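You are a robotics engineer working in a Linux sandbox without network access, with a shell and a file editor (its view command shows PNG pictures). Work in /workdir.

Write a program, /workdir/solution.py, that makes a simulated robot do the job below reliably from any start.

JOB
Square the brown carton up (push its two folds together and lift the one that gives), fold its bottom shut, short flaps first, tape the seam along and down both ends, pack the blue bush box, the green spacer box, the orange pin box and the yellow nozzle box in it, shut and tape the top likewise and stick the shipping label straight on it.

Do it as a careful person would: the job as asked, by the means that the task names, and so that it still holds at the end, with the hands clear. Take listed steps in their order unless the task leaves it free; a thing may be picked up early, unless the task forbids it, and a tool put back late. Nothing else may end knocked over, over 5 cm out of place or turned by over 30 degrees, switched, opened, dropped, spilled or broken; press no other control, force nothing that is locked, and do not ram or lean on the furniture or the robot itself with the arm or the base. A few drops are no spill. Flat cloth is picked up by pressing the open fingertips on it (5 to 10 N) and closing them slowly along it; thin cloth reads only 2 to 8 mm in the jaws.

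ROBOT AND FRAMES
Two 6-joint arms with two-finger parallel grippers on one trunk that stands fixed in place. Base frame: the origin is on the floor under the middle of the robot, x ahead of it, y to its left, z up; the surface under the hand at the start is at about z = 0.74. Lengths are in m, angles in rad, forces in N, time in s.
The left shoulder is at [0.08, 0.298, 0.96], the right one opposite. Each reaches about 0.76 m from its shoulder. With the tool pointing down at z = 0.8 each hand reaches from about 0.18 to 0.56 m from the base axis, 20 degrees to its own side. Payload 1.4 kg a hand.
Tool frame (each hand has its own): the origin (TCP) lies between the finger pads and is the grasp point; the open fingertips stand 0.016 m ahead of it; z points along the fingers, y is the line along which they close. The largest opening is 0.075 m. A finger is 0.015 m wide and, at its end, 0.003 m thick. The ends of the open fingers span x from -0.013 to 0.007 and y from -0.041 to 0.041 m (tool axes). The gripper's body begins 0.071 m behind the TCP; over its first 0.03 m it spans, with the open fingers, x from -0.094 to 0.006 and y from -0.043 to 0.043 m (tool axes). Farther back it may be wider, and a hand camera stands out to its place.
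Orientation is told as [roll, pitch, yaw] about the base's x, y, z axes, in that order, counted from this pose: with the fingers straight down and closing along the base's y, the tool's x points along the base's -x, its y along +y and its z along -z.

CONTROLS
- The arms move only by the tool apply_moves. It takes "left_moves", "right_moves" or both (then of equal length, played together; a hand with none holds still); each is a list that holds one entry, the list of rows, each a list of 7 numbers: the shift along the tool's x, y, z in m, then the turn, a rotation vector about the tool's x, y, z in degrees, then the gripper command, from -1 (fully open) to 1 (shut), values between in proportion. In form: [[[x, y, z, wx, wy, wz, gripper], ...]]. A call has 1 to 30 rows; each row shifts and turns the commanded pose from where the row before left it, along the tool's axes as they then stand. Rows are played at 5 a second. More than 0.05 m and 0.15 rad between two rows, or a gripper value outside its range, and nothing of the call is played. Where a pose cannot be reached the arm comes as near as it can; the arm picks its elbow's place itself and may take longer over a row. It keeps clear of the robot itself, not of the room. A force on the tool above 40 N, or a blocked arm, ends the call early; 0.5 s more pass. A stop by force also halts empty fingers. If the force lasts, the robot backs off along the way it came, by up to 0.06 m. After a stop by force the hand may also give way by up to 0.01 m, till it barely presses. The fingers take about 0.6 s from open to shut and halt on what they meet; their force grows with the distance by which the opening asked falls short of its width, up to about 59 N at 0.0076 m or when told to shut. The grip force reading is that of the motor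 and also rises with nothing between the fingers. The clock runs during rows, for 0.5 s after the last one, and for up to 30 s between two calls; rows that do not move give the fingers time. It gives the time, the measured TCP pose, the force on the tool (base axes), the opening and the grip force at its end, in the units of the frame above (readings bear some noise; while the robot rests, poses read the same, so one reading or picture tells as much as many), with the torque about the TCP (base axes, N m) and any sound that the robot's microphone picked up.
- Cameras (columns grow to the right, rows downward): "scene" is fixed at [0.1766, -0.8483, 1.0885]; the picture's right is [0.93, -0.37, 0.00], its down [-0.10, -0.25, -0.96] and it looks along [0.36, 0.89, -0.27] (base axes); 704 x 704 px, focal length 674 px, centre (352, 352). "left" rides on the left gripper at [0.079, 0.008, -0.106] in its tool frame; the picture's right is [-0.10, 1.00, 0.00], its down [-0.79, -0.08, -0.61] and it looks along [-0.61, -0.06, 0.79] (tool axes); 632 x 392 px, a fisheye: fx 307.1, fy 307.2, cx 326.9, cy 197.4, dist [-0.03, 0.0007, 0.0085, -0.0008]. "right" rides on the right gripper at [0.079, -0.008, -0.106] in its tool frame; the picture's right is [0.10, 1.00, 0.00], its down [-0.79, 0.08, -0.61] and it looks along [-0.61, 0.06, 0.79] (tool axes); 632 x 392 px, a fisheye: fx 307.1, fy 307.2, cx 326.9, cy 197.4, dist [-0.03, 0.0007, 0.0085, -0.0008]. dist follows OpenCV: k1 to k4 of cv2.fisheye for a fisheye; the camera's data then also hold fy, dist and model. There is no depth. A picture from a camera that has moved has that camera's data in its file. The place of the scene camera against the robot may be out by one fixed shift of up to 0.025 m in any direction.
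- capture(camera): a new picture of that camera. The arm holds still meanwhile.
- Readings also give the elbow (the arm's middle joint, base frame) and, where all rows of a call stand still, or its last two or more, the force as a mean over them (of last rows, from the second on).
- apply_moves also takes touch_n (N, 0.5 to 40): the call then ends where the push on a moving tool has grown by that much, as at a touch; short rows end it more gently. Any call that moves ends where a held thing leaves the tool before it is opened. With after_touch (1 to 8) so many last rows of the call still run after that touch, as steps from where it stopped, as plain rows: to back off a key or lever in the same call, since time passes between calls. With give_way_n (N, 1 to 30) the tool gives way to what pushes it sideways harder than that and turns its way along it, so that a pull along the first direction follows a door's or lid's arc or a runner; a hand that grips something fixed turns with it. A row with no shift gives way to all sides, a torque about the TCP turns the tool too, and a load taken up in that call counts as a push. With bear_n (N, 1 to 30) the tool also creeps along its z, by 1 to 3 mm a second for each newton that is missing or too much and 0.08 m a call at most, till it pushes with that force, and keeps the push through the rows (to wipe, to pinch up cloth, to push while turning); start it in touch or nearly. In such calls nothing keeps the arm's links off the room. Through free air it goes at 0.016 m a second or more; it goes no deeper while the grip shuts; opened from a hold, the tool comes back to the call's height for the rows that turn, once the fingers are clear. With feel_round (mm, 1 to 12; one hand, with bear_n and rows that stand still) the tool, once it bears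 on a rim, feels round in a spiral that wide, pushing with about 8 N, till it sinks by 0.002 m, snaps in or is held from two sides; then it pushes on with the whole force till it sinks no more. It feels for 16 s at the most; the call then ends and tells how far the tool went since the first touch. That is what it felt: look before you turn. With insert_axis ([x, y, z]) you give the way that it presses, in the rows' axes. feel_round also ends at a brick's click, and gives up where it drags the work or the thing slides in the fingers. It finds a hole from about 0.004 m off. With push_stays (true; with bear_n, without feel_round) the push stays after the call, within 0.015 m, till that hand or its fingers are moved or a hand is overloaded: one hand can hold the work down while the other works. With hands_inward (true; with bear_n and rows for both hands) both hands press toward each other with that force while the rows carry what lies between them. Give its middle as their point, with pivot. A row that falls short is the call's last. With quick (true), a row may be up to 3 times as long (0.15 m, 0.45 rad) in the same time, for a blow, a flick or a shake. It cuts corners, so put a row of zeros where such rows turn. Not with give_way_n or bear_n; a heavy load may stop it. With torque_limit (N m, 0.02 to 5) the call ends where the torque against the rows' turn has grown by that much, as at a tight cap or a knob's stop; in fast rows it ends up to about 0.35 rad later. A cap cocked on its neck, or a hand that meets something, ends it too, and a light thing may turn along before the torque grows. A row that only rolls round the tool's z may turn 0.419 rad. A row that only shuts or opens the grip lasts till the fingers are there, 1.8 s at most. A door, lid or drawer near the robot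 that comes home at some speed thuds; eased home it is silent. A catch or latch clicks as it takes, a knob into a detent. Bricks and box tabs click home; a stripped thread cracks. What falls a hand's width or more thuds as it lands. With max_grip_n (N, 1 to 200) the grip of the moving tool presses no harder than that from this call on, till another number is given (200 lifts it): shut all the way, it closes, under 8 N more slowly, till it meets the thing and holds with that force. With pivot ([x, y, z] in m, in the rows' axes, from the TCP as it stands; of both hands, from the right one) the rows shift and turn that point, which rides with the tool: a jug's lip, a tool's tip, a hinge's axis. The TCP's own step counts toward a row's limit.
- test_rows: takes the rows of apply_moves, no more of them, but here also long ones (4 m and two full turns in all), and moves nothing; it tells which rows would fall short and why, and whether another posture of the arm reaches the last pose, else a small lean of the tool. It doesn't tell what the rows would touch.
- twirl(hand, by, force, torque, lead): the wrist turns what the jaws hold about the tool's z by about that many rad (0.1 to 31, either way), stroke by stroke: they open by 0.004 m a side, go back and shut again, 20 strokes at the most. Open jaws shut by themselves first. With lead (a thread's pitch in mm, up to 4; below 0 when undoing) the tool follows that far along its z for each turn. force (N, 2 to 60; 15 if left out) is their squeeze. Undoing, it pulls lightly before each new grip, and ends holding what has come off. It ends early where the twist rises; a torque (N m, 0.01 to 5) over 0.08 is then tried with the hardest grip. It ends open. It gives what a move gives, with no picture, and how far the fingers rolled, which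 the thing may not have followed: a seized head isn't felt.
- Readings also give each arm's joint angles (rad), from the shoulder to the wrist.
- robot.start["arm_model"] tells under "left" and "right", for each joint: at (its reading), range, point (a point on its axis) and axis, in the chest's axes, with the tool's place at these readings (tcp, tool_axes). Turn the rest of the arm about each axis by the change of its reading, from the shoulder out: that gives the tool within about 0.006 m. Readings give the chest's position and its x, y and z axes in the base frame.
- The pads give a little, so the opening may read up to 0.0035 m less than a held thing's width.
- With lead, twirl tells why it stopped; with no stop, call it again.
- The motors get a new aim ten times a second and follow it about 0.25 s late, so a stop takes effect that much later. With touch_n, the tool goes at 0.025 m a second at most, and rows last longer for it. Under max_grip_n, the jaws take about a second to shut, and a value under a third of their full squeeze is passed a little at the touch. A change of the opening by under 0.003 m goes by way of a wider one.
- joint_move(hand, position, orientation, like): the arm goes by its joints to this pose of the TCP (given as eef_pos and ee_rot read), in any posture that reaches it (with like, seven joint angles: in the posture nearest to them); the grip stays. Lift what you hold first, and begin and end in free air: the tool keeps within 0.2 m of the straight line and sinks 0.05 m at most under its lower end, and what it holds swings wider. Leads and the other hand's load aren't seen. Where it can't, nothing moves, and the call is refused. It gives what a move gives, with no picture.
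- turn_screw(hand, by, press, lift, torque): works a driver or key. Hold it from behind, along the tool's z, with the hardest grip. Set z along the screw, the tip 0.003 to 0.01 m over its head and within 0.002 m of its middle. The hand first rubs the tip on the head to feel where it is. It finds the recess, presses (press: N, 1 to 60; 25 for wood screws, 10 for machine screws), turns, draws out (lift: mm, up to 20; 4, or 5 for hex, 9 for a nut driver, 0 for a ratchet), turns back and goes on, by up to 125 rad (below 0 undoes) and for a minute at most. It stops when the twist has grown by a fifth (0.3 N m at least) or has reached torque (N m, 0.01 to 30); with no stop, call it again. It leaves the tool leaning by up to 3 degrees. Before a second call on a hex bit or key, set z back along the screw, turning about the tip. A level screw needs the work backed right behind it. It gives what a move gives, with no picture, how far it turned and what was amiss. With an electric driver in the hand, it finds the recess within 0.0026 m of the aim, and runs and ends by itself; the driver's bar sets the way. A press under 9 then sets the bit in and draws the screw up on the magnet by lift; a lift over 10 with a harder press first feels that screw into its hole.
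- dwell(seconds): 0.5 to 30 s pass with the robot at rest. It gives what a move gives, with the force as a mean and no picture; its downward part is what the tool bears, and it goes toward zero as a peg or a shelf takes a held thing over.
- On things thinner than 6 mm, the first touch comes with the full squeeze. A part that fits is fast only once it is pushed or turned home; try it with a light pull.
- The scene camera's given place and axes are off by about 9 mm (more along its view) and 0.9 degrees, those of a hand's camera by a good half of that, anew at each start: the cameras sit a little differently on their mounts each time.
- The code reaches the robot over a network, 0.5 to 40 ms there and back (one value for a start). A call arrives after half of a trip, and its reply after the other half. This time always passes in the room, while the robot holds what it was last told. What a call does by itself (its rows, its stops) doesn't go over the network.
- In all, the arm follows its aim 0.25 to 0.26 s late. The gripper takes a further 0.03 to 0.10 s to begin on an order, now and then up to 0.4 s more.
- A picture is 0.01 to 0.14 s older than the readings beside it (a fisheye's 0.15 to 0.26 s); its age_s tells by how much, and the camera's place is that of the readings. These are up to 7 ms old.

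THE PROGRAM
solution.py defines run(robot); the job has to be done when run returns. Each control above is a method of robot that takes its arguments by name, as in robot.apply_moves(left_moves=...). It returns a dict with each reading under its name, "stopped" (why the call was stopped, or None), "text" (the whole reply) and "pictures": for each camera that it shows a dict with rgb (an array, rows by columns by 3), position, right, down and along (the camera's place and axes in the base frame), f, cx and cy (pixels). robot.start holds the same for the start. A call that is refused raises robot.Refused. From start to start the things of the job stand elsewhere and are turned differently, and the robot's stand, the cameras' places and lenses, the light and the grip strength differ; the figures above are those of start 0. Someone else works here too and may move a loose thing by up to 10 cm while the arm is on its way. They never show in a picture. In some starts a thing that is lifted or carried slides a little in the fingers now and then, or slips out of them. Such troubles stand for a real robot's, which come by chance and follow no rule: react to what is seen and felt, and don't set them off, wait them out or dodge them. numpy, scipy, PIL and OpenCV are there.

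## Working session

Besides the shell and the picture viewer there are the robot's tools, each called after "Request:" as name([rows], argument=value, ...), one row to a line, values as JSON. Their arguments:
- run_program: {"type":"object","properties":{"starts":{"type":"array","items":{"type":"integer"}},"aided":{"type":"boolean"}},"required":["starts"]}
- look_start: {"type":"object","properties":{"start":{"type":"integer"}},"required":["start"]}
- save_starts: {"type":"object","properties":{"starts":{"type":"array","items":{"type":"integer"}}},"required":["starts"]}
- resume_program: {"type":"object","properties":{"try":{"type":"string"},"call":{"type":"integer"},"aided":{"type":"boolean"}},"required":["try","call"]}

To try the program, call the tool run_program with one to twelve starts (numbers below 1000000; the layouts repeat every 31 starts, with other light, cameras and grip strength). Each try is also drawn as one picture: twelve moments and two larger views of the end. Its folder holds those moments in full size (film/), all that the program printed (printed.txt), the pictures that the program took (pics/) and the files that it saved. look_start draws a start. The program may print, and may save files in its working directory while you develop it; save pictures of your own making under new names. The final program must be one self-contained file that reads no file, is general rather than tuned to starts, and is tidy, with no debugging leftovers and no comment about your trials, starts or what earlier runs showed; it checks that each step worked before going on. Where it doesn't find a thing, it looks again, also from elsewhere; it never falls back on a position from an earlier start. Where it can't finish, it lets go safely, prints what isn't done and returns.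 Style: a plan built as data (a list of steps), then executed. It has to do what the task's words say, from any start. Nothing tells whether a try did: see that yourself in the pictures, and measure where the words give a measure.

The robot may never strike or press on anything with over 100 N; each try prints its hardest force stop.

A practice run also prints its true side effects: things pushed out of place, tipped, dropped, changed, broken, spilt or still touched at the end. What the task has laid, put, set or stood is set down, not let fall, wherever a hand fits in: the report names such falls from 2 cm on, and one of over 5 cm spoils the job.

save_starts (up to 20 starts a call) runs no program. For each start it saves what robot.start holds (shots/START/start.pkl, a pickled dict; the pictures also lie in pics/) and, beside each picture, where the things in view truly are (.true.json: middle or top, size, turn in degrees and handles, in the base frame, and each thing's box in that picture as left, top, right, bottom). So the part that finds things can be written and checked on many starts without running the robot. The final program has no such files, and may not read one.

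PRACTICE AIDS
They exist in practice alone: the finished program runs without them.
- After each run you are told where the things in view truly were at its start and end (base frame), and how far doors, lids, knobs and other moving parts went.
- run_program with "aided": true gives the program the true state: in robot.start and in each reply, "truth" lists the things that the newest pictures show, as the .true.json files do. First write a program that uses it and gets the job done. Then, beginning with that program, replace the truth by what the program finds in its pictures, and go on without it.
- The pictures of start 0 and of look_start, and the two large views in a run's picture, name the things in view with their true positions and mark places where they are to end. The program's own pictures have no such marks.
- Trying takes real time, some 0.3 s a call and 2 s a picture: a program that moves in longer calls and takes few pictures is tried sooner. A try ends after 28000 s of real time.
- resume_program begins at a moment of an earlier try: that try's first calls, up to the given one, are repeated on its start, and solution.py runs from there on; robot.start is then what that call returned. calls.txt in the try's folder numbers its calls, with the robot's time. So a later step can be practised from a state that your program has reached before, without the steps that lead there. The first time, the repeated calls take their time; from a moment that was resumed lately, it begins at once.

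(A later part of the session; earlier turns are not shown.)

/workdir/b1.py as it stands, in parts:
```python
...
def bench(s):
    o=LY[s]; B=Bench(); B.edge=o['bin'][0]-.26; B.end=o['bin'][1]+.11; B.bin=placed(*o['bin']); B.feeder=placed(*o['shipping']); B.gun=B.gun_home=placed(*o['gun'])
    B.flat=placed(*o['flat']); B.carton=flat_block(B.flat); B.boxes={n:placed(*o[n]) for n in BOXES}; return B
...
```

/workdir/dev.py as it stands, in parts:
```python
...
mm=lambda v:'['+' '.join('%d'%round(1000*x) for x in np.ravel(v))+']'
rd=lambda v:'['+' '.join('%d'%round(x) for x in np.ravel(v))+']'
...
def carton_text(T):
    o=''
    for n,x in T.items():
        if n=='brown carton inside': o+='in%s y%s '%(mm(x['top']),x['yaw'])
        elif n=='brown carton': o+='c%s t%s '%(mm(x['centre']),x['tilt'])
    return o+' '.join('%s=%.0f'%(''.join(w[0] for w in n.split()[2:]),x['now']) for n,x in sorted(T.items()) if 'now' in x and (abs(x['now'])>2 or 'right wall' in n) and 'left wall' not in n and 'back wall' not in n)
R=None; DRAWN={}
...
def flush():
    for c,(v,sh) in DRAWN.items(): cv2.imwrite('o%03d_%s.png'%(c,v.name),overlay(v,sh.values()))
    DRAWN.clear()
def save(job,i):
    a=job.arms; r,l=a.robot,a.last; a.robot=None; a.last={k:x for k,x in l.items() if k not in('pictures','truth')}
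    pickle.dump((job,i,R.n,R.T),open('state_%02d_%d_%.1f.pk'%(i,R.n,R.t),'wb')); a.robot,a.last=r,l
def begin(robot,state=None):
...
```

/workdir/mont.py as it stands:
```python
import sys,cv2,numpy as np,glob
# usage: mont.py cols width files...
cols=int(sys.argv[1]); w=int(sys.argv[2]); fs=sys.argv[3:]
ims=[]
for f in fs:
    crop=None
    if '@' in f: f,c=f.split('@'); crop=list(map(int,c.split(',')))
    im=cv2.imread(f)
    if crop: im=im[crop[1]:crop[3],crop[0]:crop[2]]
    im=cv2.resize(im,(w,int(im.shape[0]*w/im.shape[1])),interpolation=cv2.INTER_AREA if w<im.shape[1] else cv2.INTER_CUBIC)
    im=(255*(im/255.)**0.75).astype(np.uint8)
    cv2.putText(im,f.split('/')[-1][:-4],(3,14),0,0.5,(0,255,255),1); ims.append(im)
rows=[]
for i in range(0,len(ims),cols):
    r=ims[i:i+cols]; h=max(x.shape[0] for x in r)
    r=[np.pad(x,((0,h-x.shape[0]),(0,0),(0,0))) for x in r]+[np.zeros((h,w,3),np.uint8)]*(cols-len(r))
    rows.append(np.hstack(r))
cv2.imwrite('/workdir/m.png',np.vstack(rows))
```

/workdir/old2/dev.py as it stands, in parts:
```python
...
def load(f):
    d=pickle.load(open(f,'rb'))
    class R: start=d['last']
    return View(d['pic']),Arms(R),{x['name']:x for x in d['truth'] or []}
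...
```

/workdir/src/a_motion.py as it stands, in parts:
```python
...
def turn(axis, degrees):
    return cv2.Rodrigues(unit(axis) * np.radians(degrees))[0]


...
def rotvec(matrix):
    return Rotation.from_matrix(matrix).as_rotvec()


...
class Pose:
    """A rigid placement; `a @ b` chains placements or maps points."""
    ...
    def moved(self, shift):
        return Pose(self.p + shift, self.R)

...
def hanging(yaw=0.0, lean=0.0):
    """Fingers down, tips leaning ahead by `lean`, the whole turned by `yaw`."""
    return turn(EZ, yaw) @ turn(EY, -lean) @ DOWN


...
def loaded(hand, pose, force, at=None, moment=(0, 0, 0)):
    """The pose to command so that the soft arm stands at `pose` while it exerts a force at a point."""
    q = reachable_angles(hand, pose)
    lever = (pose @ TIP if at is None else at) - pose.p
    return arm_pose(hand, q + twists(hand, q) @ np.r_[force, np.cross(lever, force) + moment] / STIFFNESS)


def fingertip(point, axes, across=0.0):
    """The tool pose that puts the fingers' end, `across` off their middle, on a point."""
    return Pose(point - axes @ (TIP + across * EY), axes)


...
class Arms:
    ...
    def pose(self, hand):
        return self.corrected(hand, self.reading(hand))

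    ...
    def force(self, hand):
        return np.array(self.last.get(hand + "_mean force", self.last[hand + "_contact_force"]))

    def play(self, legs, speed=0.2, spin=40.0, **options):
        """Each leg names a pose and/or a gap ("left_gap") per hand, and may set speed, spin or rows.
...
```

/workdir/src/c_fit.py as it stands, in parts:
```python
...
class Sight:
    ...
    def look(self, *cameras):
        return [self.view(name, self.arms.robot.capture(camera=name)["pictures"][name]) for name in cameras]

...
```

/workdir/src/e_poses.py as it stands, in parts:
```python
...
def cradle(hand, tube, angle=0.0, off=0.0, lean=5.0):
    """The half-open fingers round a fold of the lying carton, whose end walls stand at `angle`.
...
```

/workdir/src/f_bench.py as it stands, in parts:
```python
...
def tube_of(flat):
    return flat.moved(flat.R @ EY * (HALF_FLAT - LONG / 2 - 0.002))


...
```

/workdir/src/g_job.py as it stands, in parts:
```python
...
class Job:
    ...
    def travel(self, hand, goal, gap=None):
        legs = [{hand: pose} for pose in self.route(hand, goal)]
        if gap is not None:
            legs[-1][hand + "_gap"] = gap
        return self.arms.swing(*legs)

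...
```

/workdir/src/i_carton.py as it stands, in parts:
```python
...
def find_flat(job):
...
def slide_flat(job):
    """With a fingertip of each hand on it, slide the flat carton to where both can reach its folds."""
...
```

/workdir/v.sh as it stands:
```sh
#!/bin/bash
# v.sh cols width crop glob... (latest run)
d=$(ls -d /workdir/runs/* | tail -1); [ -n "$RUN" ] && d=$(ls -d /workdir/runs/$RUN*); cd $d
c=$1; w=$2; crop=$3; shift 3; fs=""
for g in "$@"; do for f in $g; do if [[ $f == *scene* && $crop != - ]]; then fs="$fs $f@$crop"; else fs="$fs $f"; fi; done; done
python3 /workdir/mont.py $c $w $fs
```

```bash
cd /workdir; head -32 runs/045_start1/log.txt | cut -c1-190; RUN=045 ./v.sh 4 400 100,200,600,600 'o03[6-9]*.png' 'o04*.png' 'o05[0-6]*.png'
```

```text
== 2 square the carton up
#32 t63 slide_flat:87>travel:77 |l [374 -58 824] F[-4 5 0] w0.0 c[400 -95 742] t0 in[355 -95 828] y-90.0 rw=2
#33 t66 slide_flat:87>travel:77 |r [378 -301 827] F[0 1 1] w0.0 c[400 -95 742] t0 in[355 -95 828] y-90.0 rw=2
#34 t66 find_flat:26>look_round:20 left
#35 t66 find_flat:26>look_round:20 right
#36 t66 find_flat:26>look_round:20 scene
   fit card [398 -180] [0.0] a0.84 n432
#37 t70 square_up:123>slide_flat:91 |l [378 -41 842] F[0 0 -2] w0.0 |r [321 -276 845] F[0 0 -2] w0.0 c[400 -86 742] t0 in[356 -79 828] y-100.0 rw=2
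#38 t70 find_flat:26>look_round:20 left
#39 t70 find_flat:26>look_round:20 right
#40 t70 find_flat:26>look_round:20 scene
   fit card [384 -170] [-10.0] a0.79 n452
#41 t74 square_up:125>travel:77 |l [419 36 825] F[-5 1 1] w36.0 c[400 -86 742] t0 in[356 -79 828] y-100.0 rw=2
#42 t76 square_up:125>travel:77 |r [348 -375 825] F[-2 2 1] w36.0 c[400 -86 742] t0 in[356 -79 828] y-100.0 rw=2
#43 t76 find_flat:26>look_round:20 left
#44 t76 find_flat:26>look_round:20 right
#45 t76 find_flat:26>look_round:20 scene
   fit card [384 -171] [-10.0] a0.82 n315
#46 t82 square_up:129>pop_open:108 |l [419 43 773] F[3 8 8] w35.7 |r [398 -275 919] F[0 -6 6] w38.4 c[414 -51 797] t27 in[373 -7 874] y-95.0 rw=2stopped in row 27 (right hand): the force on 
#47 t84 square_up:129>pop_open:112 |l [408 56 862] F[2 0 1] w36.0 c[416 -24 793] t26 in[375 18 872] y-95.0 rw=2stopped in row 5 (right hand): the held thing left the tool; the commanded pose
#48 t88 pop_open:114>travel:77 |l [206 129 1078] F[0 -1 0] w36.0 c[416 -23 793] t25 in[375 19 871] y-95.0 rw=2
#49 t93 square_up:129>pop_open:115 |r [365 -266 977] F[-1 0 -2] w35.5 c[441 84 742] t0 in[398 95 828] y-105.0 rw=2
#50 t94 look_round:19>travel:77 |l [205 129 1078] F[0 0 0] w36.0 c[441 84 742] t0 in[398 95 828] y-105.0 rw=2
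#51 t97 look_round:19>travel:77 |r [248 -183 1095] F[0 0 -2] w35.5 c[441 84 742] t0 in[398 95 828] y-105.0 rw=2
#52 t97 find_lying:63>look_round:20 left
#53 t97 find_lying:63>look_round:20 right
#54 t97 find_lying:63>look_round:20 scene
   fit card [392 -95] [-14.0, 15.0, 0.0, -4.0, -4.0, 2.0, -2.0, 1.0, -0.0, -0.0] a0.40 n558
   fit card [399 -96] [-13.0, 14.0, 1.0, -4.0, -4.0, 3.0, -1.0, 1.0, -0.0, -1.0] a0.38 n550
   fit card [396 -78] [-14.0, 5.0, 0.0, -2.0, -2.0, 2.0, 0.0, 1.0, -0.0, -0.0] a0.33 n491
   fit card [403 -95] [-13.0, 14.0, 2.0, -3.0, -3.0, 2.0, 0.0, 0.0, 0.0, -2.0] a0.36 n486
   fit card [398 -78] [-14.0, 5.0, 0.0, -3.0, -2.0, 2.0, 1.0, 0.0, -0.0, -1.0] a0.33 n465
```

View /workdir/m.png

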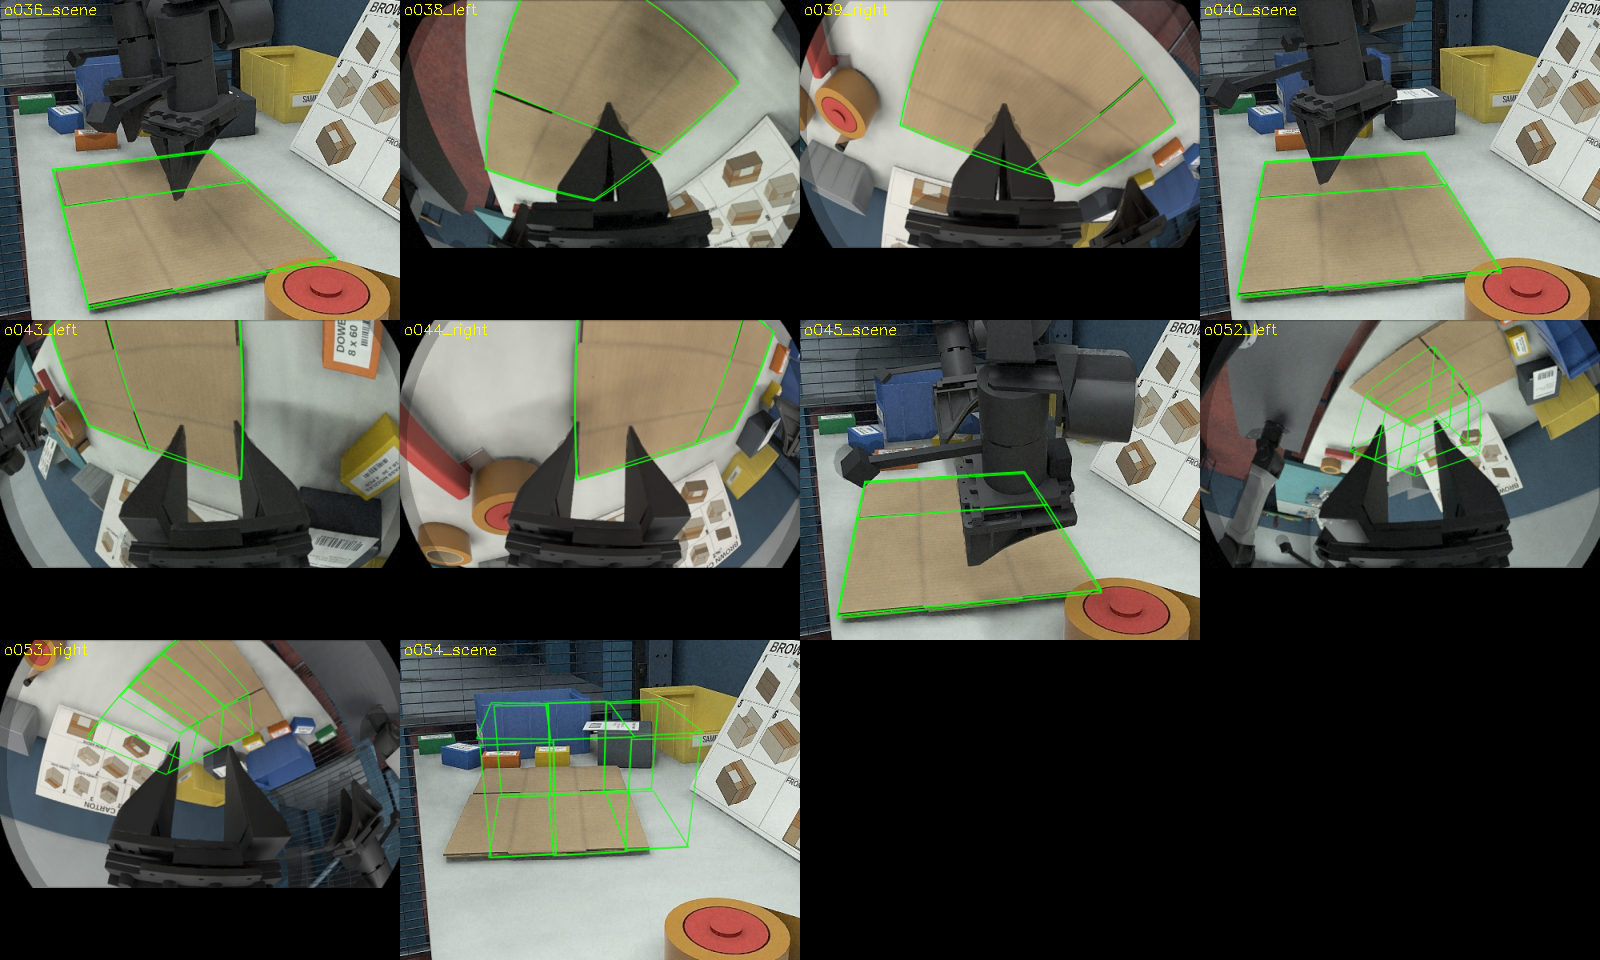

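```bash
cd /workdir; cat >> dev.py <<'EOF'
def show(job,tag='',frame=None,hands=HANDS,at=TIP):
    A=job.arms; F=frame or Pose(); o='%s #%d'%(tag,R.n)
    for h in hands:
        m=A.pose(h); p=at[h] if isinstance(at,dict) else at
        o+=' |%s %s r%s F%s'%(h[0],mm(F.inv()@(m@p)),rd(F.R.T@np.degrees(rotvec(m.R@A.aim(h).R.T))),rd(F.R.T@A.force(h)))
    print(o,carton_text(R.now))
def mark(job,i):
    job.arms.last=R.dwell(seconds=.5); save(job,i); print('mark #%d'%R.n)
def snap(job,*cams): job.sight.look(*(cams or ['scene'])); flush()
def ang(n):
    v=[x['now'] for k,x in R.now.items() if k.endswith(n)]
    return v[0] if v else None
EOF
cat > solution.py <<'EOF'
import sys; sys.path.insert(0,'/workdir')
from dev import *
def run(robot):
    job,i=begin(robot); arms,bench=job.arms,job.bench
    slide_flat(job)
    for h in HANDS: job.travel(h, cradle(h, tube_of(bench.flat), 0, 0.012).moved(0.06 * EZ), CRADLE_GAP)
    find_flat(job); mark(job,i); tube=tube_of(bench.flat)
    def both(angle, force, off=-0.005, rise=0.0):
        left, right = cradle("left", tube, 0, off), cradle("right", tube, angle, off).moved(rise * EZ)
        along = tube.R @ turn(EX, -angle * 0.42) @ EY
        return {"left": loaded("left", left, -force * along), "right": loaded("right", right, force * along)}
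    at={h:TIP+SIDE[h]*CRADLE_GAP/2*EY for h in HANDS}
    for a in ((0,0,.012),(0,0,-.008),(0,10),(0,22,-.005,.002),(0,22,-.005,.015),(0,22,-.005,.03),(0,28,-.005,.03)):
        arms.play([both(*a)],speed=.08); show(job,'',bench.flat,at=at)
        if a[1]>=22 or a[1]==0: snap(job,'left','right','scene')
    flush()
EOF
```

```text
(no output)
```

Request:
resume_program(try="044_start1", call=31, aided=true)

```text
start 1: the program ran to its end; ended at 92 s after 49 calls; force stops 0; side effects: pk carton is still touched; pk carton right is still touched; picture: runs/046_start1/film.png
truly, at the start (base frame, m): brown carton middle [0.4, -0.095, 0.742], turned -90.0 degrees; blue bush box middle [0.31, 0.274, 0.759], turned 6.0 degrees; brown carton inside top [0.355, -0.095, 0.828], turned -90.0 degrees; green spacer box middle [0.295, 0.195, 0.757], turned -87.0 degrees; orange pin box middle [0.35, 0.132, 0.755], turned 84.0 degrees; yellow nozzle box middle [0.468, 0.174, 0.758], turned -122.0 degrees; shipping label middle [0.57, 0.155, 0.815], turned -90.0 degrees; brown carton left bottom flap middle [0.31, -0.06, 0.749], turned to 0.0 degrees (shut 90.0, open 0.0); brown carton front bottom flap middle [0.306, -0.095, 0.742], turned to 0.0 degrees (shut 90.0, open 0.0); brown carton left wall middle [0.4, -0.06, 0.749], turned to 2.0 degrees (shut 90.0, open 0.0); brown carton back bottom flap middle [0.306, -0.265, 0.752], turned to 0.0 degrees (shut 90.0, open 0.0); brown carton back wall middle [0.4, -0.265, 0.752], turned to 178.0 degrees (shut 90.0, open 0.0); brown carton left top flap middle [0.49, -0.06, 0.749], turned to 0.0 degrees (shut 90.0, open 0.0); brown carton front top flap middle [0.494, -0.095, 0.742], turned to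 0.0 degrees (shut 90.0, open 0.0); brown carton right bottom flap middle [0.31, -0.3, 0.745], turned to -0.0 degrees (shut 90.0, open 0.0); notes bin middle [0.47, 0.365, 0.802], turned -90.0 degrees
truly, at the end (base frame, m): brown carton middle [0.401, -0.084, 0.751], turned -101.0 degrees; blue bush box middle [0.31, 0.273, 0.759], turned 12.0 degrees; brown carton inside top [0.358, -0.069, 0.838], turned -101.0 degrees; green spacer box middle [0.263, 0.431, 0.757], turned -90.0 degrees; orange pin box middle [0.35, 0.132, 0.755], turned 84.0 degrees; yellow nozzle box middle [0.468, 0.174, 0.758], turned -122.0 degrees; shipping label middle [0.57, 0.155, 0.815], turned -90.0 degrees; brown carton left wall middle [0.408, -0.049, 0.755], turned to 2.0 degrees (shut 90.0, open 0.0); brown carton right wall middle [0.361, -0.285, 0.77], turned to 2.0 degrees (shut 90.0, open 0.0); brown carton back wall middle [0.368, -0.25, 0.774], turned to 178.0 degrees (shut 90.0, open 0.0); brown carton left bottom flap middle [0.32, -0.032, 0.755], turned to 0.0 degrees (shut 90.0, open 0.0); brown carton right bottom flap middle [0.273, -0.267, 0.77], turned to 0.1 degrees (shut 90.0, open 0.0); brown carton left top flap middle [0.496, -0.067, 0.755], turned to 0.0 degrees (shut 90.0, open 0.0); brown carton right top flap middle [0.449, -0.302, 0.77], turned to -0.0 degrees (shut 90.0, open 0.0); brown carton back bottom flap middle [0.276, -0.231, 0.774], turned to 0.0 degrees (shut 90.0, open 0.0); brown carton front bottom flap middle [0.309, -0.066, 0.751], turned to 0.1 degrees (shut 90.0, open 0.0)
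truly, parts that move: brown carton left bottom flap turns from 90 (shut) to 0 (open) degrees: 0 at the start, 0 to 0 on the way, 0 at the end; brown carton front bottom flap turns from 90 (shut) to 0 (open) degrees: 0 at the start, 0 to 0.1 on the way, 0.1 at the end; brown carton left wall turns from 90 (shut) to 0 (open) degrees: 2 at the start, 2 to 2 on the way, 2 at the end; brown carton back bottom flap turns from 90 (shut) to 0 (open) degrees: 0 at the start, 0 to 0 on the way, 0 at the end; brown carton back wall turns from 90 (shut) to 0 (open) degrees: 178 at the start, 178 to 178 on the way, 178 at the end; brown carton left top flap turns from 90 (shut) to 0 (open) degrees: 0 at the start, 0 to 0 on the way, 0 at the end; brown carton front top flap turns from 90 (shut) to 0 (open) degrees: 0 at the start, 0 to 0 on the way, 0 at the end; brown carton right bottom flap turns from 90 (shut) to 0 (open) degrees: -0 at the start, -0 to 0.1 on the way, 0.1 at the end
from 044_start1/state_02_31_57.6.pk 0.0008
mark #55
 #56 |l [-1 218 2] r[0 0 0] F[-2 1 6] |r [0 -219 6] r[0 0 0] F[0 0 0] c[399 -84 742] t0 in[355 -75 828] y-101.0 rw=2
 #60 |l [-1 207 2] r[2 0 1] F[0 9 10] |r [-2 -198 4] r[0 0 0] F[1 -1 -1] c[400 -81 742] t0 in[356 -72 828] y-101.0 rw=2
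 #64 |l [0 198 4] r[6 0 1] F[4 9 4] |r [-1 -198 6] r[-7 -2 2] F[-1 -9 1] c[400 -84 742] t0 in[356 -75 829] y-101.0 rw=2
 #65 |l [0 194 5] r[13 -1 2] F[-2 22 4] |r [-2 -195 7] r[-15 -4 4] F[1 -19 -2] c[400 -84 742] t0 in[356 -75 829] y-101.0 rw=2
 #69 |l [0 194 5] r[13 -1 2] F[0 20 3] |r [-2 -195 20] r[-16 -4 3] F[-1 -17 0] c[400 -84 746] t2 in[357 -72 833] y-101.0 rw=2
 #73 |l [0 194 5] r[13 -1 2] F[0 18 3] |r [-3 -194 36] r[-15 -4 4] F[1 -18 0] c[400 -84 751] t4 in[357 -69 837] y-101.0 rw=2
 #77 |l [1 192 6] r[16 -1 3] F[-3 25 1] |r [-3 -193 38] r[-19 -5 5] F[0 -23 0] c[401 -84 751] t4 in[358 -69 838] y-101.0 rw=2
```

```bash
cd /workdir/runs/046_start1; python3 /workdir/mont.py 3 520 o066_left.png@200,60,440,230 o067_right.png@200,60,440,230 o068_scene.png@130,340,430,600 o078_left.png@200,60,440,230 o079_right.png@200,60,440,230 o080_scene.png@130,340,430,600; cd ..; for r in 010 011 012 013 014 015 016 017 018 019 020; do echo == $r; grep -v "^ c\[\|UNREACH" ${r}_*/printed.txt | head -6 | cut -c1-150; done
```

```text
== 010
released c[0.448, -0.074, 0.742] t0 in[0.403, -0.071, 0.828] y-93.0 bbf=0 btf=0 bw=114 fbf=0 lbf=0 ltf=1 lw=66 rbf=-0 rw=66
   NOTE left hand out of reach, approached as far as the arm can: row 1 (row 1: the arm can't take that pose from this posture; short by 0.034 m and 0
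at 30 c[0.451, -0.068, 0.742] t0 in[0.406, -0.065, 0.828] y-93.0 bbf=0 bw=155 fbf=0 ftf=0 lbf=0 ltf=1 lw=25 rbf=-0 rw=25
back c[0.451, -0.068, 0.742] t0 in[0.406, -0.065, 0.828] y-93.0 bbf=0 bw=155 fbf=0 ftf=0 lbf=0 ltf=1 lw=25 rbf=-0 rw=25
at 60 c[0.456, -0.059, 0.742] t0 in[0.412, -0.059, 0.828] y-90.0 bbf=0 bw=162 fbf=0 ftf=0 lbf=0 ltf=1 lw=18 rbf=-0 rw=18
back c[0.456, -0.059, 0.742] t0 in[0.412, -0.059, 0.828] y-90.0 bbf=0 bw=163 fbf=0 ftf=0 lbf=0 ltf=1 lw=17 rbf=-0 rw=17
== 011
 t=23 |l p[424 233 949] e[ 1  0 -5] r[-2 -1  1] F[-4 -1 -1] w75.0 |r p[ 424 -148  945] e[-2 11  6] r[4 1 0] F[ 2  2 19] w73.7 
108.1 t=24 |r p[ 424 -118  939] e[-1 11  2] r[4 0 1] F[ 2  3 16] w73.7 
130.6 t=25 |r p[ 423 -103  908] e[ -2  -4 -21] r[-2  0  1] F[-1  2  3] w74.7 
135.0 t=26 |r p[421 -83 897] e[ -4 -12 -19] r[-4  0  1] F[ 2 -8 21] w74.4 
135.1 t=27 |r p[420 -52 890] e[-5 -6 -8] r[0 1 0] F[ 0 -9 30] w73.8 
watch right wall [0.5, 0.5, 0.5, 0.5, 1, 1, 2, 2, 4, 8] [90.5, 76.6, 76.0, 76.0, 76.0, 76.0, 76.0, 76.0, 76.0, 76.0, 76.0]
== 012
 t=6 |r p[ 419 -482  761] e[0 1 0] r[0 0 0] F[-2  1  1] w21.8 
[([0.475, -0.457, 0.769], 10.0, 0, [[0.386, -0.49, 0.769]])]
 t=8 |r p[ 410 -482  875] e[-9  1 -6] r[0 3 0] F[-1  1 -5] w21.8 
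[([0.466, -0.457, 0.879], 9.0, 3, [[0.376, -0.489, 0.883]])]
 t=10 |r p[ 258 -423  938] e[-9  7 -4] r[2 3 1] F[ 1 -1 -6] w21.8 
[([0.303, -0.469, 0.939], -60.0, 4, [[0.241, -0.396, 0.946]])]
== 013
 t=17 |r p[ 411 -125  988] e[ -1  -3 -11] r[-3  3 -1] F[ 0  0 -3] w21.8 
    roller [ 0.439 -0.143  0.788] [-0.02, 0.21, 0.01] [([0.443, -0.135, 0.94], [[0.398, -0.133, 1.024]])]
down t=19 |r p[ 414 -119  958] e[ 2  3 14] r[ 3 -3  1] F[0 0 7] w21.8 
    roller [ 0.46  -0.118  0.76 ] [-0.26, -0.15, -0.07] [([0.451, -0.122, 0.916], [[0.398, -0.131, 0.994]])]
roll t=20 |r p[ 386 -120  957] e[ 3  2 12] r[ 2 -4  2] F[1 1 4] w21.8 
    roller [ 0.438 -0.119  0.761] [0.05, -0.35, 0.03] [([0.424, -0.123, 0.915], [[0.369, -0.131, 0.992]])]
== 014
down roller [ 0.482 -0.117  0.76 ] [0.2 0.1 7.3] side 2.2 tilt 23.5 91 4.0
roll roller [ 0.463 -0.116  0.76 ] [ 1.7 -1.4  4.8] side 0.7 tilt 25.6 90 2.0
roll roller [ 0.446 -0.111  0.759] [ 2.6 -0.2  5. ] side 0.8 tilt 29.5 89 0.0
air roller [ 0.358 -0.14   0.79 ] [ 1.2 -0.2 -5.3] side -4.1 tilt 18.1 86 -13.0
down roller [ 0.452 -0.115  0.764] [ 5.  -0.8  6.6] side 1.2 tilt -14.0 91 174.0
roll roller [ 0.423 -0.111  0.763] [ 5.4 -1.3  5.5] side 1.8 tilt -14.7 91 172.0
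== 015
down roller [ 0.473 -0.005  0.758] [-0.6 -0.5  4.5] side 2.5 tilt 32.9 90 2.0
roll roller [ 0.449 -0.007  0.758] [2.  0.2 1.9] side 0.9 tilt 35.0 89 0.0
   NOTE right hand out of reach, approached as far as the arm can: row 2 (row 2: joint 6 at its end (1 is at the shoulder); short by 0.007 m and 0.017
roll roller [ 0.443 -0.008  0.759] [1.9 0.1 0.7] side 0.8 tilt 34.2 89 0.0
   NOTE right hand out of reach, approached as far as the arm can: row 4 (row 4: joint 6 at its end (1 is at the shoulder); short by 0.011 m and 0.017
air roller [ 0.406 -0.024  0.762] [ 1.3  0.4 -3.9] side -2.4 tilt 29.0 87 -5.0
== 016
at 45 c[0.449, -0.038, 0.742] t0 bbf=0 btf=0 bw=92 fbf=0 lbf=50 ltf=1 lw=88 rbf=-0 rtf=0 rw=88
 t=28 |l p[345  42 824] e[ 2 -6  3] r[-3 -1  0] F[-3  6  7] w0.0 
watch left bottom flap [0.5, 0.5, 1, 3] [22.2, 22.2, 22.2, 22.2, 22.1]
at 90 c[0.465, -0.045, 0.742] t0 bbf=0 btf=0 bw=91 fbf=0 lbf=76 ltf=1 lw=89 rbf=-0 rtf=0 rw=89
 t=39 |l p[386  20 822] e[ 2 -4  1] r[-2  0  1] F[-2  4  2] w0.0 
watch left bottom flap [0.5, 0.5, 1, 3] [37.2, 37.2, 37.2, 37.2, 37.2]
== 017
 t=4 |l p[440  92 759] e[0 0 1] r[0 0 0] F[-2  0  1] w16.5 |r p[ 440 -349  766] e[1 3 6] r[1 0 0] F[-2  1 10] w15.6 
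 t=6 |l p[439  79 758] e[ 0 15  0] r[3 0 0] F[-4 10  8] w16.0 |r p[ 440 -332  760] e[ 0 -5  1] r[-1  0  0] F[ 3 -6  5] w15.9 
2.0 t=7 |l p[439  78 759] e[-1 24 -4] r[6 0 0] F[-2 12  7] w15.9 |r p[ 440 -331  761] e[  1 -15  -4] r[-4  0  1] F[ 2 -8  2] w16.4 
2.0 t=8 |l p[438  76 759] e[-1 33 -9] r[9 0 0] F[ 0 16  9] w16.0 |r p[ 444 -330  762] e[  4 -24  -9] r[-7 -2  2] F[-2 -8  0] w16.6 
2.0 t=9 |l p[439  75 759] e[ -1  42 -15] r[12  0  0] F[ 5 20  9] w15.9 |r p[ 447 -328  764] e[  8 -34 -14] r[-10  -3   2] F[  1 -12  -1] w16.9 
2.0 t=10 |l p[438  74 759] e[ -1  51 -21] r[14 -1  0] F[-1 24 10] w15.7 |r p[ 448 -327  765] e[  9 -42 -20] r[-12  -4   3] F[  2 -15  -1] w17.2 
== 018
 t=4 |l p[440  86 760] e[1 0 1] r[0 0 0] F[-1  0  2] w16.5 |r p[ 439 -344  764] e[0 3 3] r[1 0 0] F[-5  3  4] w15.9 
2.0 t=5 |l p[439  69 765] e[-1 11 -4] r[2 0 0] F[0 7 3] w16.8 |r p[ 440 -327  765] e[  0 -13  -5] r[-3  0  1] F[ 1 -8  2] w16.3 
2.0 t=6 |l p[438  66 765] e[ -1  25 -12] r[7 0 0] F[ 5 13  4] w17.3 |r p[ 443 -326  765] e[  4 -31 -14] r[-9 -2  2] F[  1 -15   1] w16.9 
2.0 t=8 |l p[437  62 765] e[ -2  39 -22] r[11  0  1] F[ 1 22  7] w17.7 |r p[ 449 -324  766] e[  9 -48 -24] r[-14  -4   3] F[  2 -22   1] w17.4 
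2.0 t=9 |l p[437  61 766] e[ -2  45 -27] r[13  0  2] F[ 1 26 10] w17.9 |r p[ 451 -323  766] e[ 11 -56 -29] r[-17  -5   3] F[  0 -24   1] w17.7 
2.0 t=10 |l p[437  61 766] e[ -2  45 -27] r[14  1  2] F[ 2 25  9] w17.8 |r p[ 455 -323  777] e[ 15 -56 -32] r[-17  -6   4] F[  1 -21  -2] w17.5 
== 019
0 30 0.036 25 [(2.0, 6, -5), (2.2, 8, -8), (5.9, 12, -12)]
 t=9 |l p[430  76 758] e[ -1  27 -17] r[8 0 0] F[ 3 12  0] w0.0 |r p[ 425 -316  784] e[  5 -33 -18] r[-10  -2   3] F[  0 -12  -2] w36.8 
0.036 30 0.036 25 [(2.0, 6, -5), (2.0, 9, -9), (5.6, 12, -13)]
 t=18 |l p[433  60 768] e[ -2  29 -18] r[8 0 1] F[ 3 12  1] w36.8 |r p[ 422 -312  783] e[  6 -32 -18] r[-10  -3   3] F[  0 -13  -2] w36.9 
0 30 0 0 [(2.0, 6, -5), (2.0, 8, -9), (2.1, 13, -13), (2.1, 16, -16), (7.4, 21, -21)]
 t=30 |l p[437  79 760] e[  3  46 -33] r[15 -2  1] F[ 2 21  0] w0.0 |r p[ 418 -320  777] e[  2 -65 -13] r[-18  -1   4] F[  1 -21  -1] w0.0 
== 020
2.0 t=6 |l p[446  18 796] e[-1  3 -2] r[1 0 0] F[ 2  0 -2] w36.0 |r p[ 433 -268  823] e[-1 -2 -1] r[-1  0  0] F[-1  0  0] w36.0 
```

View /workdir/m.png

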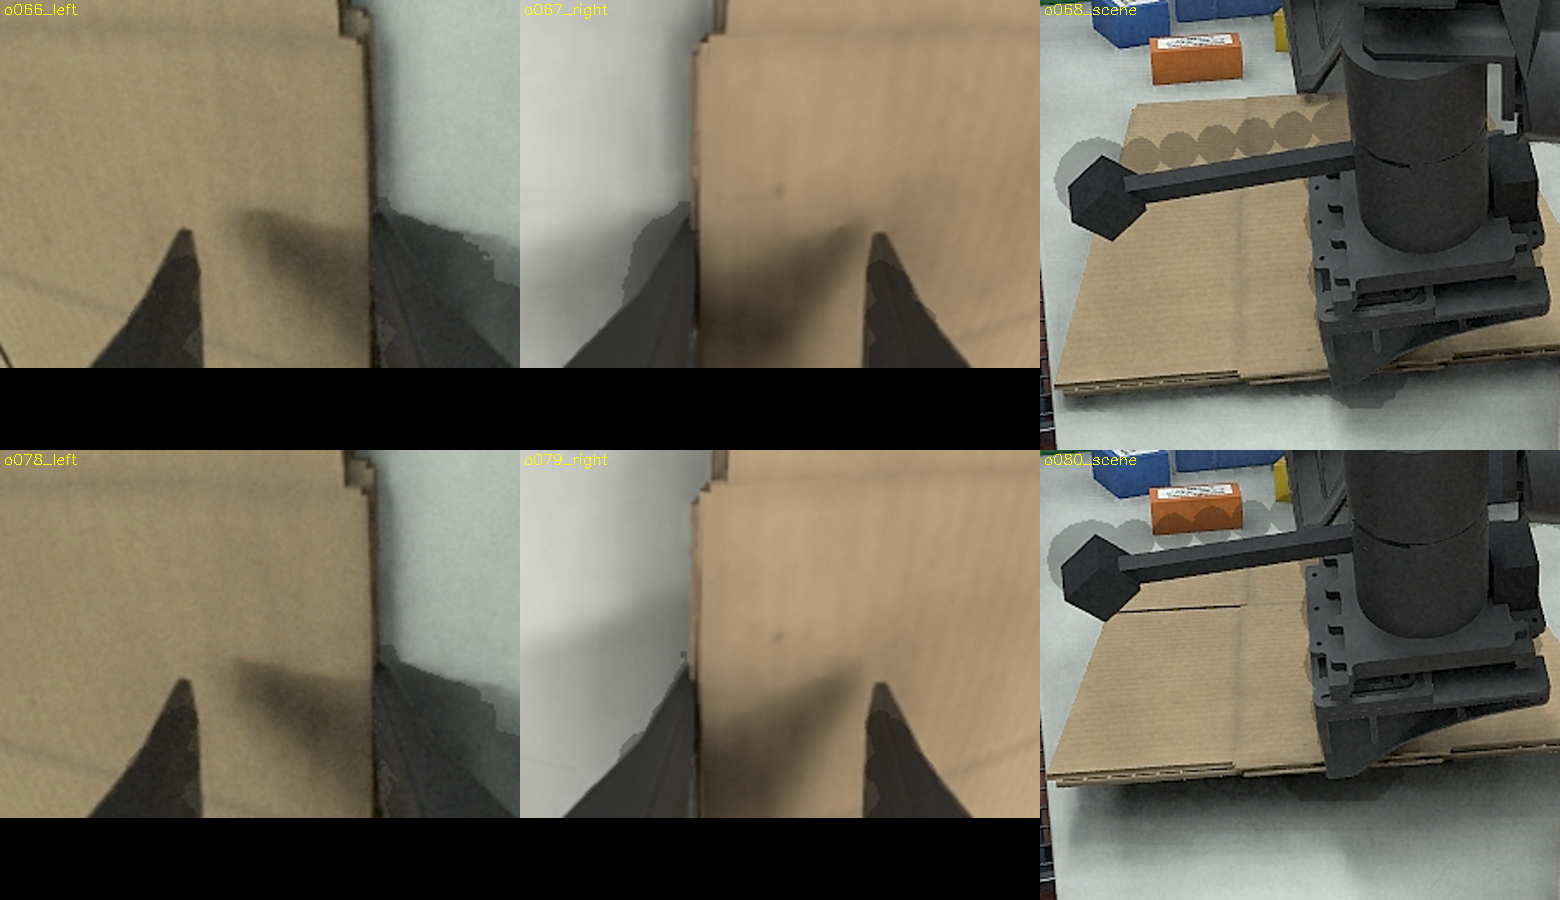

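```bash
cd /workdir; python3 - <<'EOF'
from dev import *
ims=[]
for f,box in (('046_start1/v057',(290,20,400,130)),('046_start1/v058',(250,20,360,130)),('046_start1/v078',(300,0,410,110)),('046_start1/v079',(240,0,350,110)),('046_start1/v080',(130,470,280,620)),('045_start1/v054',(140,400,290,550))):
    d=pickle.load(open('runs/'+f+'.pkl','rb')); im=d['pic']['rgb'][box[1]:box[3],box[0]:box[2],::-1]
    ims.append(cv2.resize(im,(500,500),interpolation=cv2.INTER_CUBIC))
cv2.imwrite('m.png',np.vstack([np.hstack(ims[:3]),np.hstack(ims[3:])]))
d=pickle.load(open('runs/046_start1/v080.pkl','rb'))
for k,x in d['T'].items():
    if 'brown' in k: print(k,x.get('size'))
EOF
```

```text
brown carton [0.24, 0.101, 0.004]
brown carton inside [0.228, 0.158]
brown carton left wall None
brown carton right wall None
brown carton back wall None
brown carton left bottom flap None
brown carton right bottom flap None
brown carton left top flap None
brown carton right top flap None
brown carton back bottom flap None
brown carton front bottom flap None
```

View /workdir/m.png

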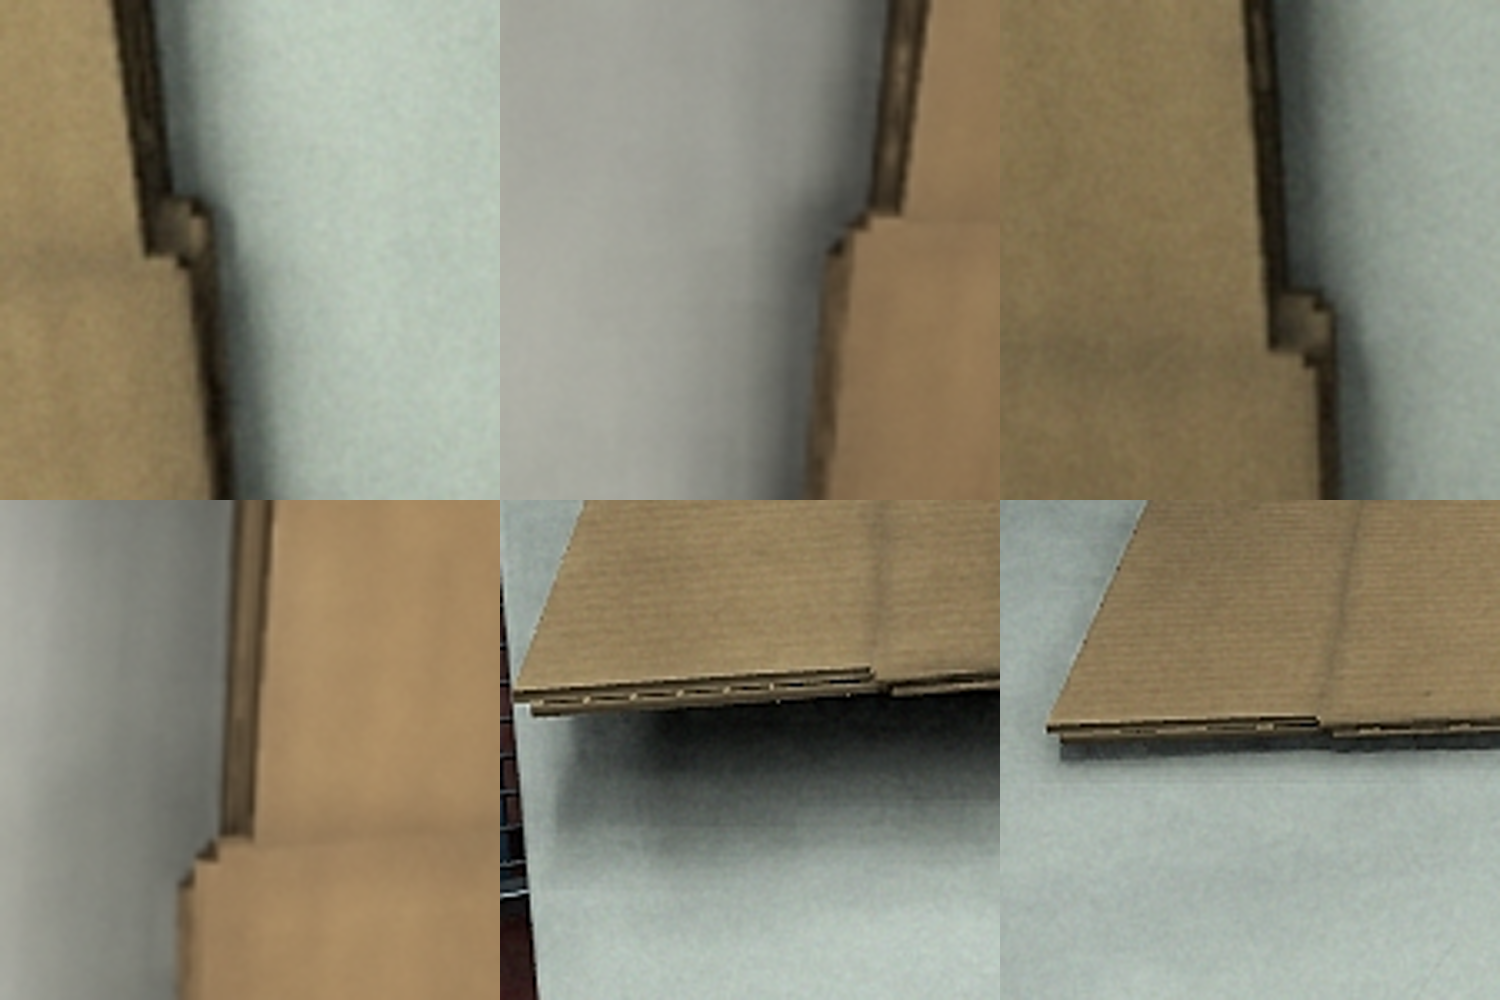

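```bash
cd /workdir; cat > solution.py <<'EOF'
import sys; sys.path.insert(0,'/workdir')
from dev import *
def run(robot):
    job,i=begin(robot); arms,bench=job.arms,job.bench
    for lt,g,rt in ((40,.014,15),(40,.014,9),(40,.014,21),(30,.014,15),(50,.014,15),(40,.02,10)):
        F=bench.flat
        L=lambda off,z:F@fingertip(vec(0,.205+off,z),turn(EX,-lt)@hanging(0,5),.018)
        Rr=lambda off,z,t=rt:F@fingertip(vec(0,-.205-off,z),turn(EX,t)@hanging(0,2),-g/2)
        arms.play([dict(left=L(.01,.03),right=Rr(.007,.03),right_gap=g,rows=3),dict(left=L(.01,-.001),right=Rr(.007,.006),rows=3)],speed=.08)
        o='%d %.3f %d Fz %s'%(lt,g,rt,rd([arms.force(h)[2] for h in HANDS]))
        arms.play([dict(left=L(-.004,-.001),right=Rr(-.004,.006),rows=3)],speed=.08)
        for f,z,t in ((6,.008,rt),(10,.016,22),(14,.02,25),(18,.02,25),(23,.02,25),(28,.02,25)):
            arms.play([dict(left=loaded('left',L(-.004,.001),-f*F.R[:,1]),right=loaded('right',Rr(-.004,z,t),f*F.R[:,1]))],speed=.08)
            a=ang('right wall'); o+=' (%d %.1f)'%(F.R[:,1]@(arms.force('left')-arms.force('right'))/2,a)
            if a>4: break
        print(o,carton_text(dev.R.now)[:24])
        arms.play([dict(left=L(0,.001),right=Rr(0,.009)),dict(left=L(.01,.003),right=Rr(.005,.012)),dict(left=L(.01,.06),right=Rr(.007,.06))],speed=.08)
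        find_flat(job)
    flush()
import dev
EOF
grep -n dwell runs/046_start1/calls.txt | cut -c1-60
```

```text
21:21 36.9 s dwell
31:31 57.6 s dwell
55:55 84.3 s dwell
```

Request:
resume_program(try="046_start1", call=55, aided=true)

```text
start 1: the program ran to its end; ended at 146 s after 65 calls; force stops 0; side effects: none; picture: runs/047_start1/film.png
truly, at the start (base frame, m): brown carton middle [0.4, -0.095, 0.742], turned -90.0 degrees; blue bush box middle [0.31, 0.274, 0.759], turned 6.0 degrees; brown carton inside top [0.355, -0.095, 0.828], turned -90.0 degrees; green spacer box middle [0.295, 0.195, 0.757], turned -87.0 degrees; orange pin box middle [0.35, 0.132, 0.755], turned 84.0 degrees; yellow nozzle box middle [0.468, 0.174, 0.758], turned -122.0 degrees; shipping label middle [0.57, 0.155, 0.815], turned -90.0 degrees; brown carton left bottom flap middle [0.31, -0.06, 0.749], turned to 0.0 degrees (shut 90.0, open 0.0); brown carton front bottom flap middle [0.306, -0.095, 0.742], turned to 0.0 degrees (shut 90.0, open 0.0); brown carton left wall middle [0.4, -0.06, 0.749], turned to 2.0 degrees (shut 90.0, open 0.0); brown carton back bottom flap middle [0.306, -0.265, 0.752], turned to 0.0 degrees (shut 90.0, open 0.0); brown carton back wall middle [0.4, -0.265, 0.752], turned to 178.0 degrees (shut 90.0, open 0.0); brown carton left top flap middle [0.49, -0.06, 0.749], turned to 0.0 degrees (shut 90.0, open 0.0); brown carton front top flap middle [0.494, -0.095, 0.742], turned to 0.0 degrees (shut 90.0, open 0.0); brown carton right bottom flap middle [0.31, -0.3, 0.745], turned to -0.0 degrees (shut 90.0, open 0.0); notes bin middle [0.47, 0.365, 0.802], turned -90.0 degrees
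truly, at the end (base frame, m): brown carton middle [0.388, -0.12, 0.742], turned -102.0 degrees; blue bush box middle [0.31, 0.273, 0.759], turned 12.0 degrees; brown carton inside top [0.344, -0.111, 0.828], turned -102.0 degrees; green spacer box middle [0.263, 0.431, 0.757], turned -90.0 degrees; orange pin box middle [0.35, 0.132, 0.755], turned 84.0 degrees; yellow nozzle box middle [0.468, 0.174, 0.758], turned -122.0 degrees; shipping label middle [0.57, 0.155, 0.815], turned -90.0 degrees; brown carton left wall middle [0.395, -0.086, 0.749], turned to 2.0 degrees (shut 90.0, open 0.0); brown carton right wall middle [0.344, -0.321, 0.745], turned to 2.0 degrees (shut 90.0, open 0.0); brown carton left bottom flap middle [0.307, -0.067, 0.748], turned to 0.2 degrees (shut 90.0, open 0.0); brown carton back wall middle [0.352, -0.286, 0.752], turned to 178.0 degrees (shut 90.0, open 0.0); brown carton left top flap middle [0.483, -0.105, 0.748], turned to 0.1 degrees (shut 90.0, open 0.0); brown carton right bottom flap middle [0.256, -0.302, 0.745], turned to 0.4 degrees (shut 90.0, open 0.0); brown carton right top flap middle [0.432, -0.34, 0.745], turned to 0.4 degrees (shut 90.0, open 0.0); red tape gun middle [0.424, -0.509, 0.769], turned 9.0 degrees; brown carton back bottom flap middle [0.26, -0.266, 0.752], turned to -0.1 degrees (shut 90.0, open 0.0)
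truly, parts that move: brown carton left bottom flap turns from 90 (shut) to 0 (open) degrees: 0 at the start, 0 to 0.2 on the way, 0.2 at the end; brown carton front bottom flap turns from 90 (shut) to 0 (open) degrees: 0 at the start, 0 to 0.1 on the way, -0 at the end; brown carton left wall turns from 90 (shut) to 0 (open) degrees: 2 at the start, 2 to 9.7 on the way, 2 at the end; brown carton back bottom flap turns from 90 (shut) to 0 (open) degrees: 0 at the start, -0.2 to 0 on the way, -0.1 at the end; brown carton back wall turns from 90 (shut) to 0 (open) degrees: 178 at the start, 170.3 to 178 on the way, 178 at the end; brown carton left top flap turns from 90 (shut) to 0 (open) degrees: 0 at the start, 0 to 0.1 on the way, 0.1 at the end; brown carton front top flap turns from 90 (shut) to 0 (open) degrees: 0 at the start, 0 to 0.1 on the way, 0.1 at the end; brown carton right bottom flap turns from 90 (shut) to 0 (open) degrees: -0 at the start, -0 to 0.6 on the way, 0.4 at the end
from 046_start1/state_02_55_84.3.pk 0.0008
40 0.014 15 Fz [5 1] (4 2.0) (8 2.0) (9 2.0) (14 8.6) c[401 -78 749] t3 in[356
40 0.014 9 Fz [5 2] (3 2.0) (0 2.0) (0 2.0) (0 2.0) (0 2.0) (1 2.0) c[392 -107 742] t0 in[34
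  NOTE #83 t111 run:13 stopped in row 1 (left hand): the held thing left the tool; the commanded pose is now the measured one
40 0.014 21 Fz [6 2] (4 2.0) (7 2.0) (8 2.0) (0 2.1) (0 2.1) (0 2.1) c[382 -135 779] t9 in[33
30 0.014 15 Fz [1 1] (7 2.0) (10 2.0) (12 7.6) c[385 -130 745] t2 in[34
50 0.014 15 Fz [1 0] (2 2.0) (-1 2.0) (0 2.0) (0 2.0) (0 2.0) (0 2.0) c[381 -134 778] t8 in[33
40 0.020 10 Fz [4 1] (5 2.0) (7 2.0) (11 2.0) (16 9.7) c[390 -122 750] t4 in[34
```

```bash
cd /workdir; cat > solution.py <<'EOF'
import sys; sys.path.insert(0,'/workdir')
from dev import *
def run(robot):
    job,i=begin(robot); arms,bench=job.arms,job.bench; g=.014
    for lt,rt in ((17,16),(13,12),(21,20),(17,16),(21,12),(13,20),(25,24),(17,16)):
        F=bench.flat
        L=lambda off,z,t=0:F@fingertip(vec(0,.205+off,z),turn(EX,-lt-t)@hanging(0,2),g/2)
        Rr=lambda off,z,t=0:F@fingertip(vec(0,-.205-off,z),turn(EX,rt+t)@hanging(0,2),-g/2)
        arms.play([dict(left=L(.007,.03),right=Rr(.007,.03),right_gap=g,left_gap=g,rows=3),dict(left=L(.007,-.001),right=Rr(.007,.005),rows=3)],speed=.08)
        o='%d %d Fz %s'%(lt,rt,rd([arms.force(h)[2] for h in HANDS]))
        arms.play([dict(left=L(-.004,-.001),right=Rr(-.004,.005),rows=3)],speed=.08)
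        for f,z,t in ((6,.006,0),(10,.016,6),(14,.02,9),(18,.02,9),(23,.02,9),(28,.02,9)):
            arms.play([dict(left=loaded('left',L(-.004,.001+t*.0003,t),-f*F.R[:,1]),right=loaded('right',Rr(-.004,z,t),f*F.R[:,1]))],speed=.08)
            a=ang('right wall'); o+=' (%d %.1f)'%(F.R[:,1]@(arms.force('left')-arms.force('right'))/2,a)
            if a>4: break
        print(o,carton_text(dev.R.now)[:24])
        arms.play([dict(left=L(0,.003),right=Rr(0,.009)),dict(left=L(.005,.005),right=Rr(.005,.012)),dict(left=L(.007,.06),right=Rr(.007,.06))],speed=.08)
        find_flat(job)
    flush()
import dev
EOF
```

```text
(no output)
```

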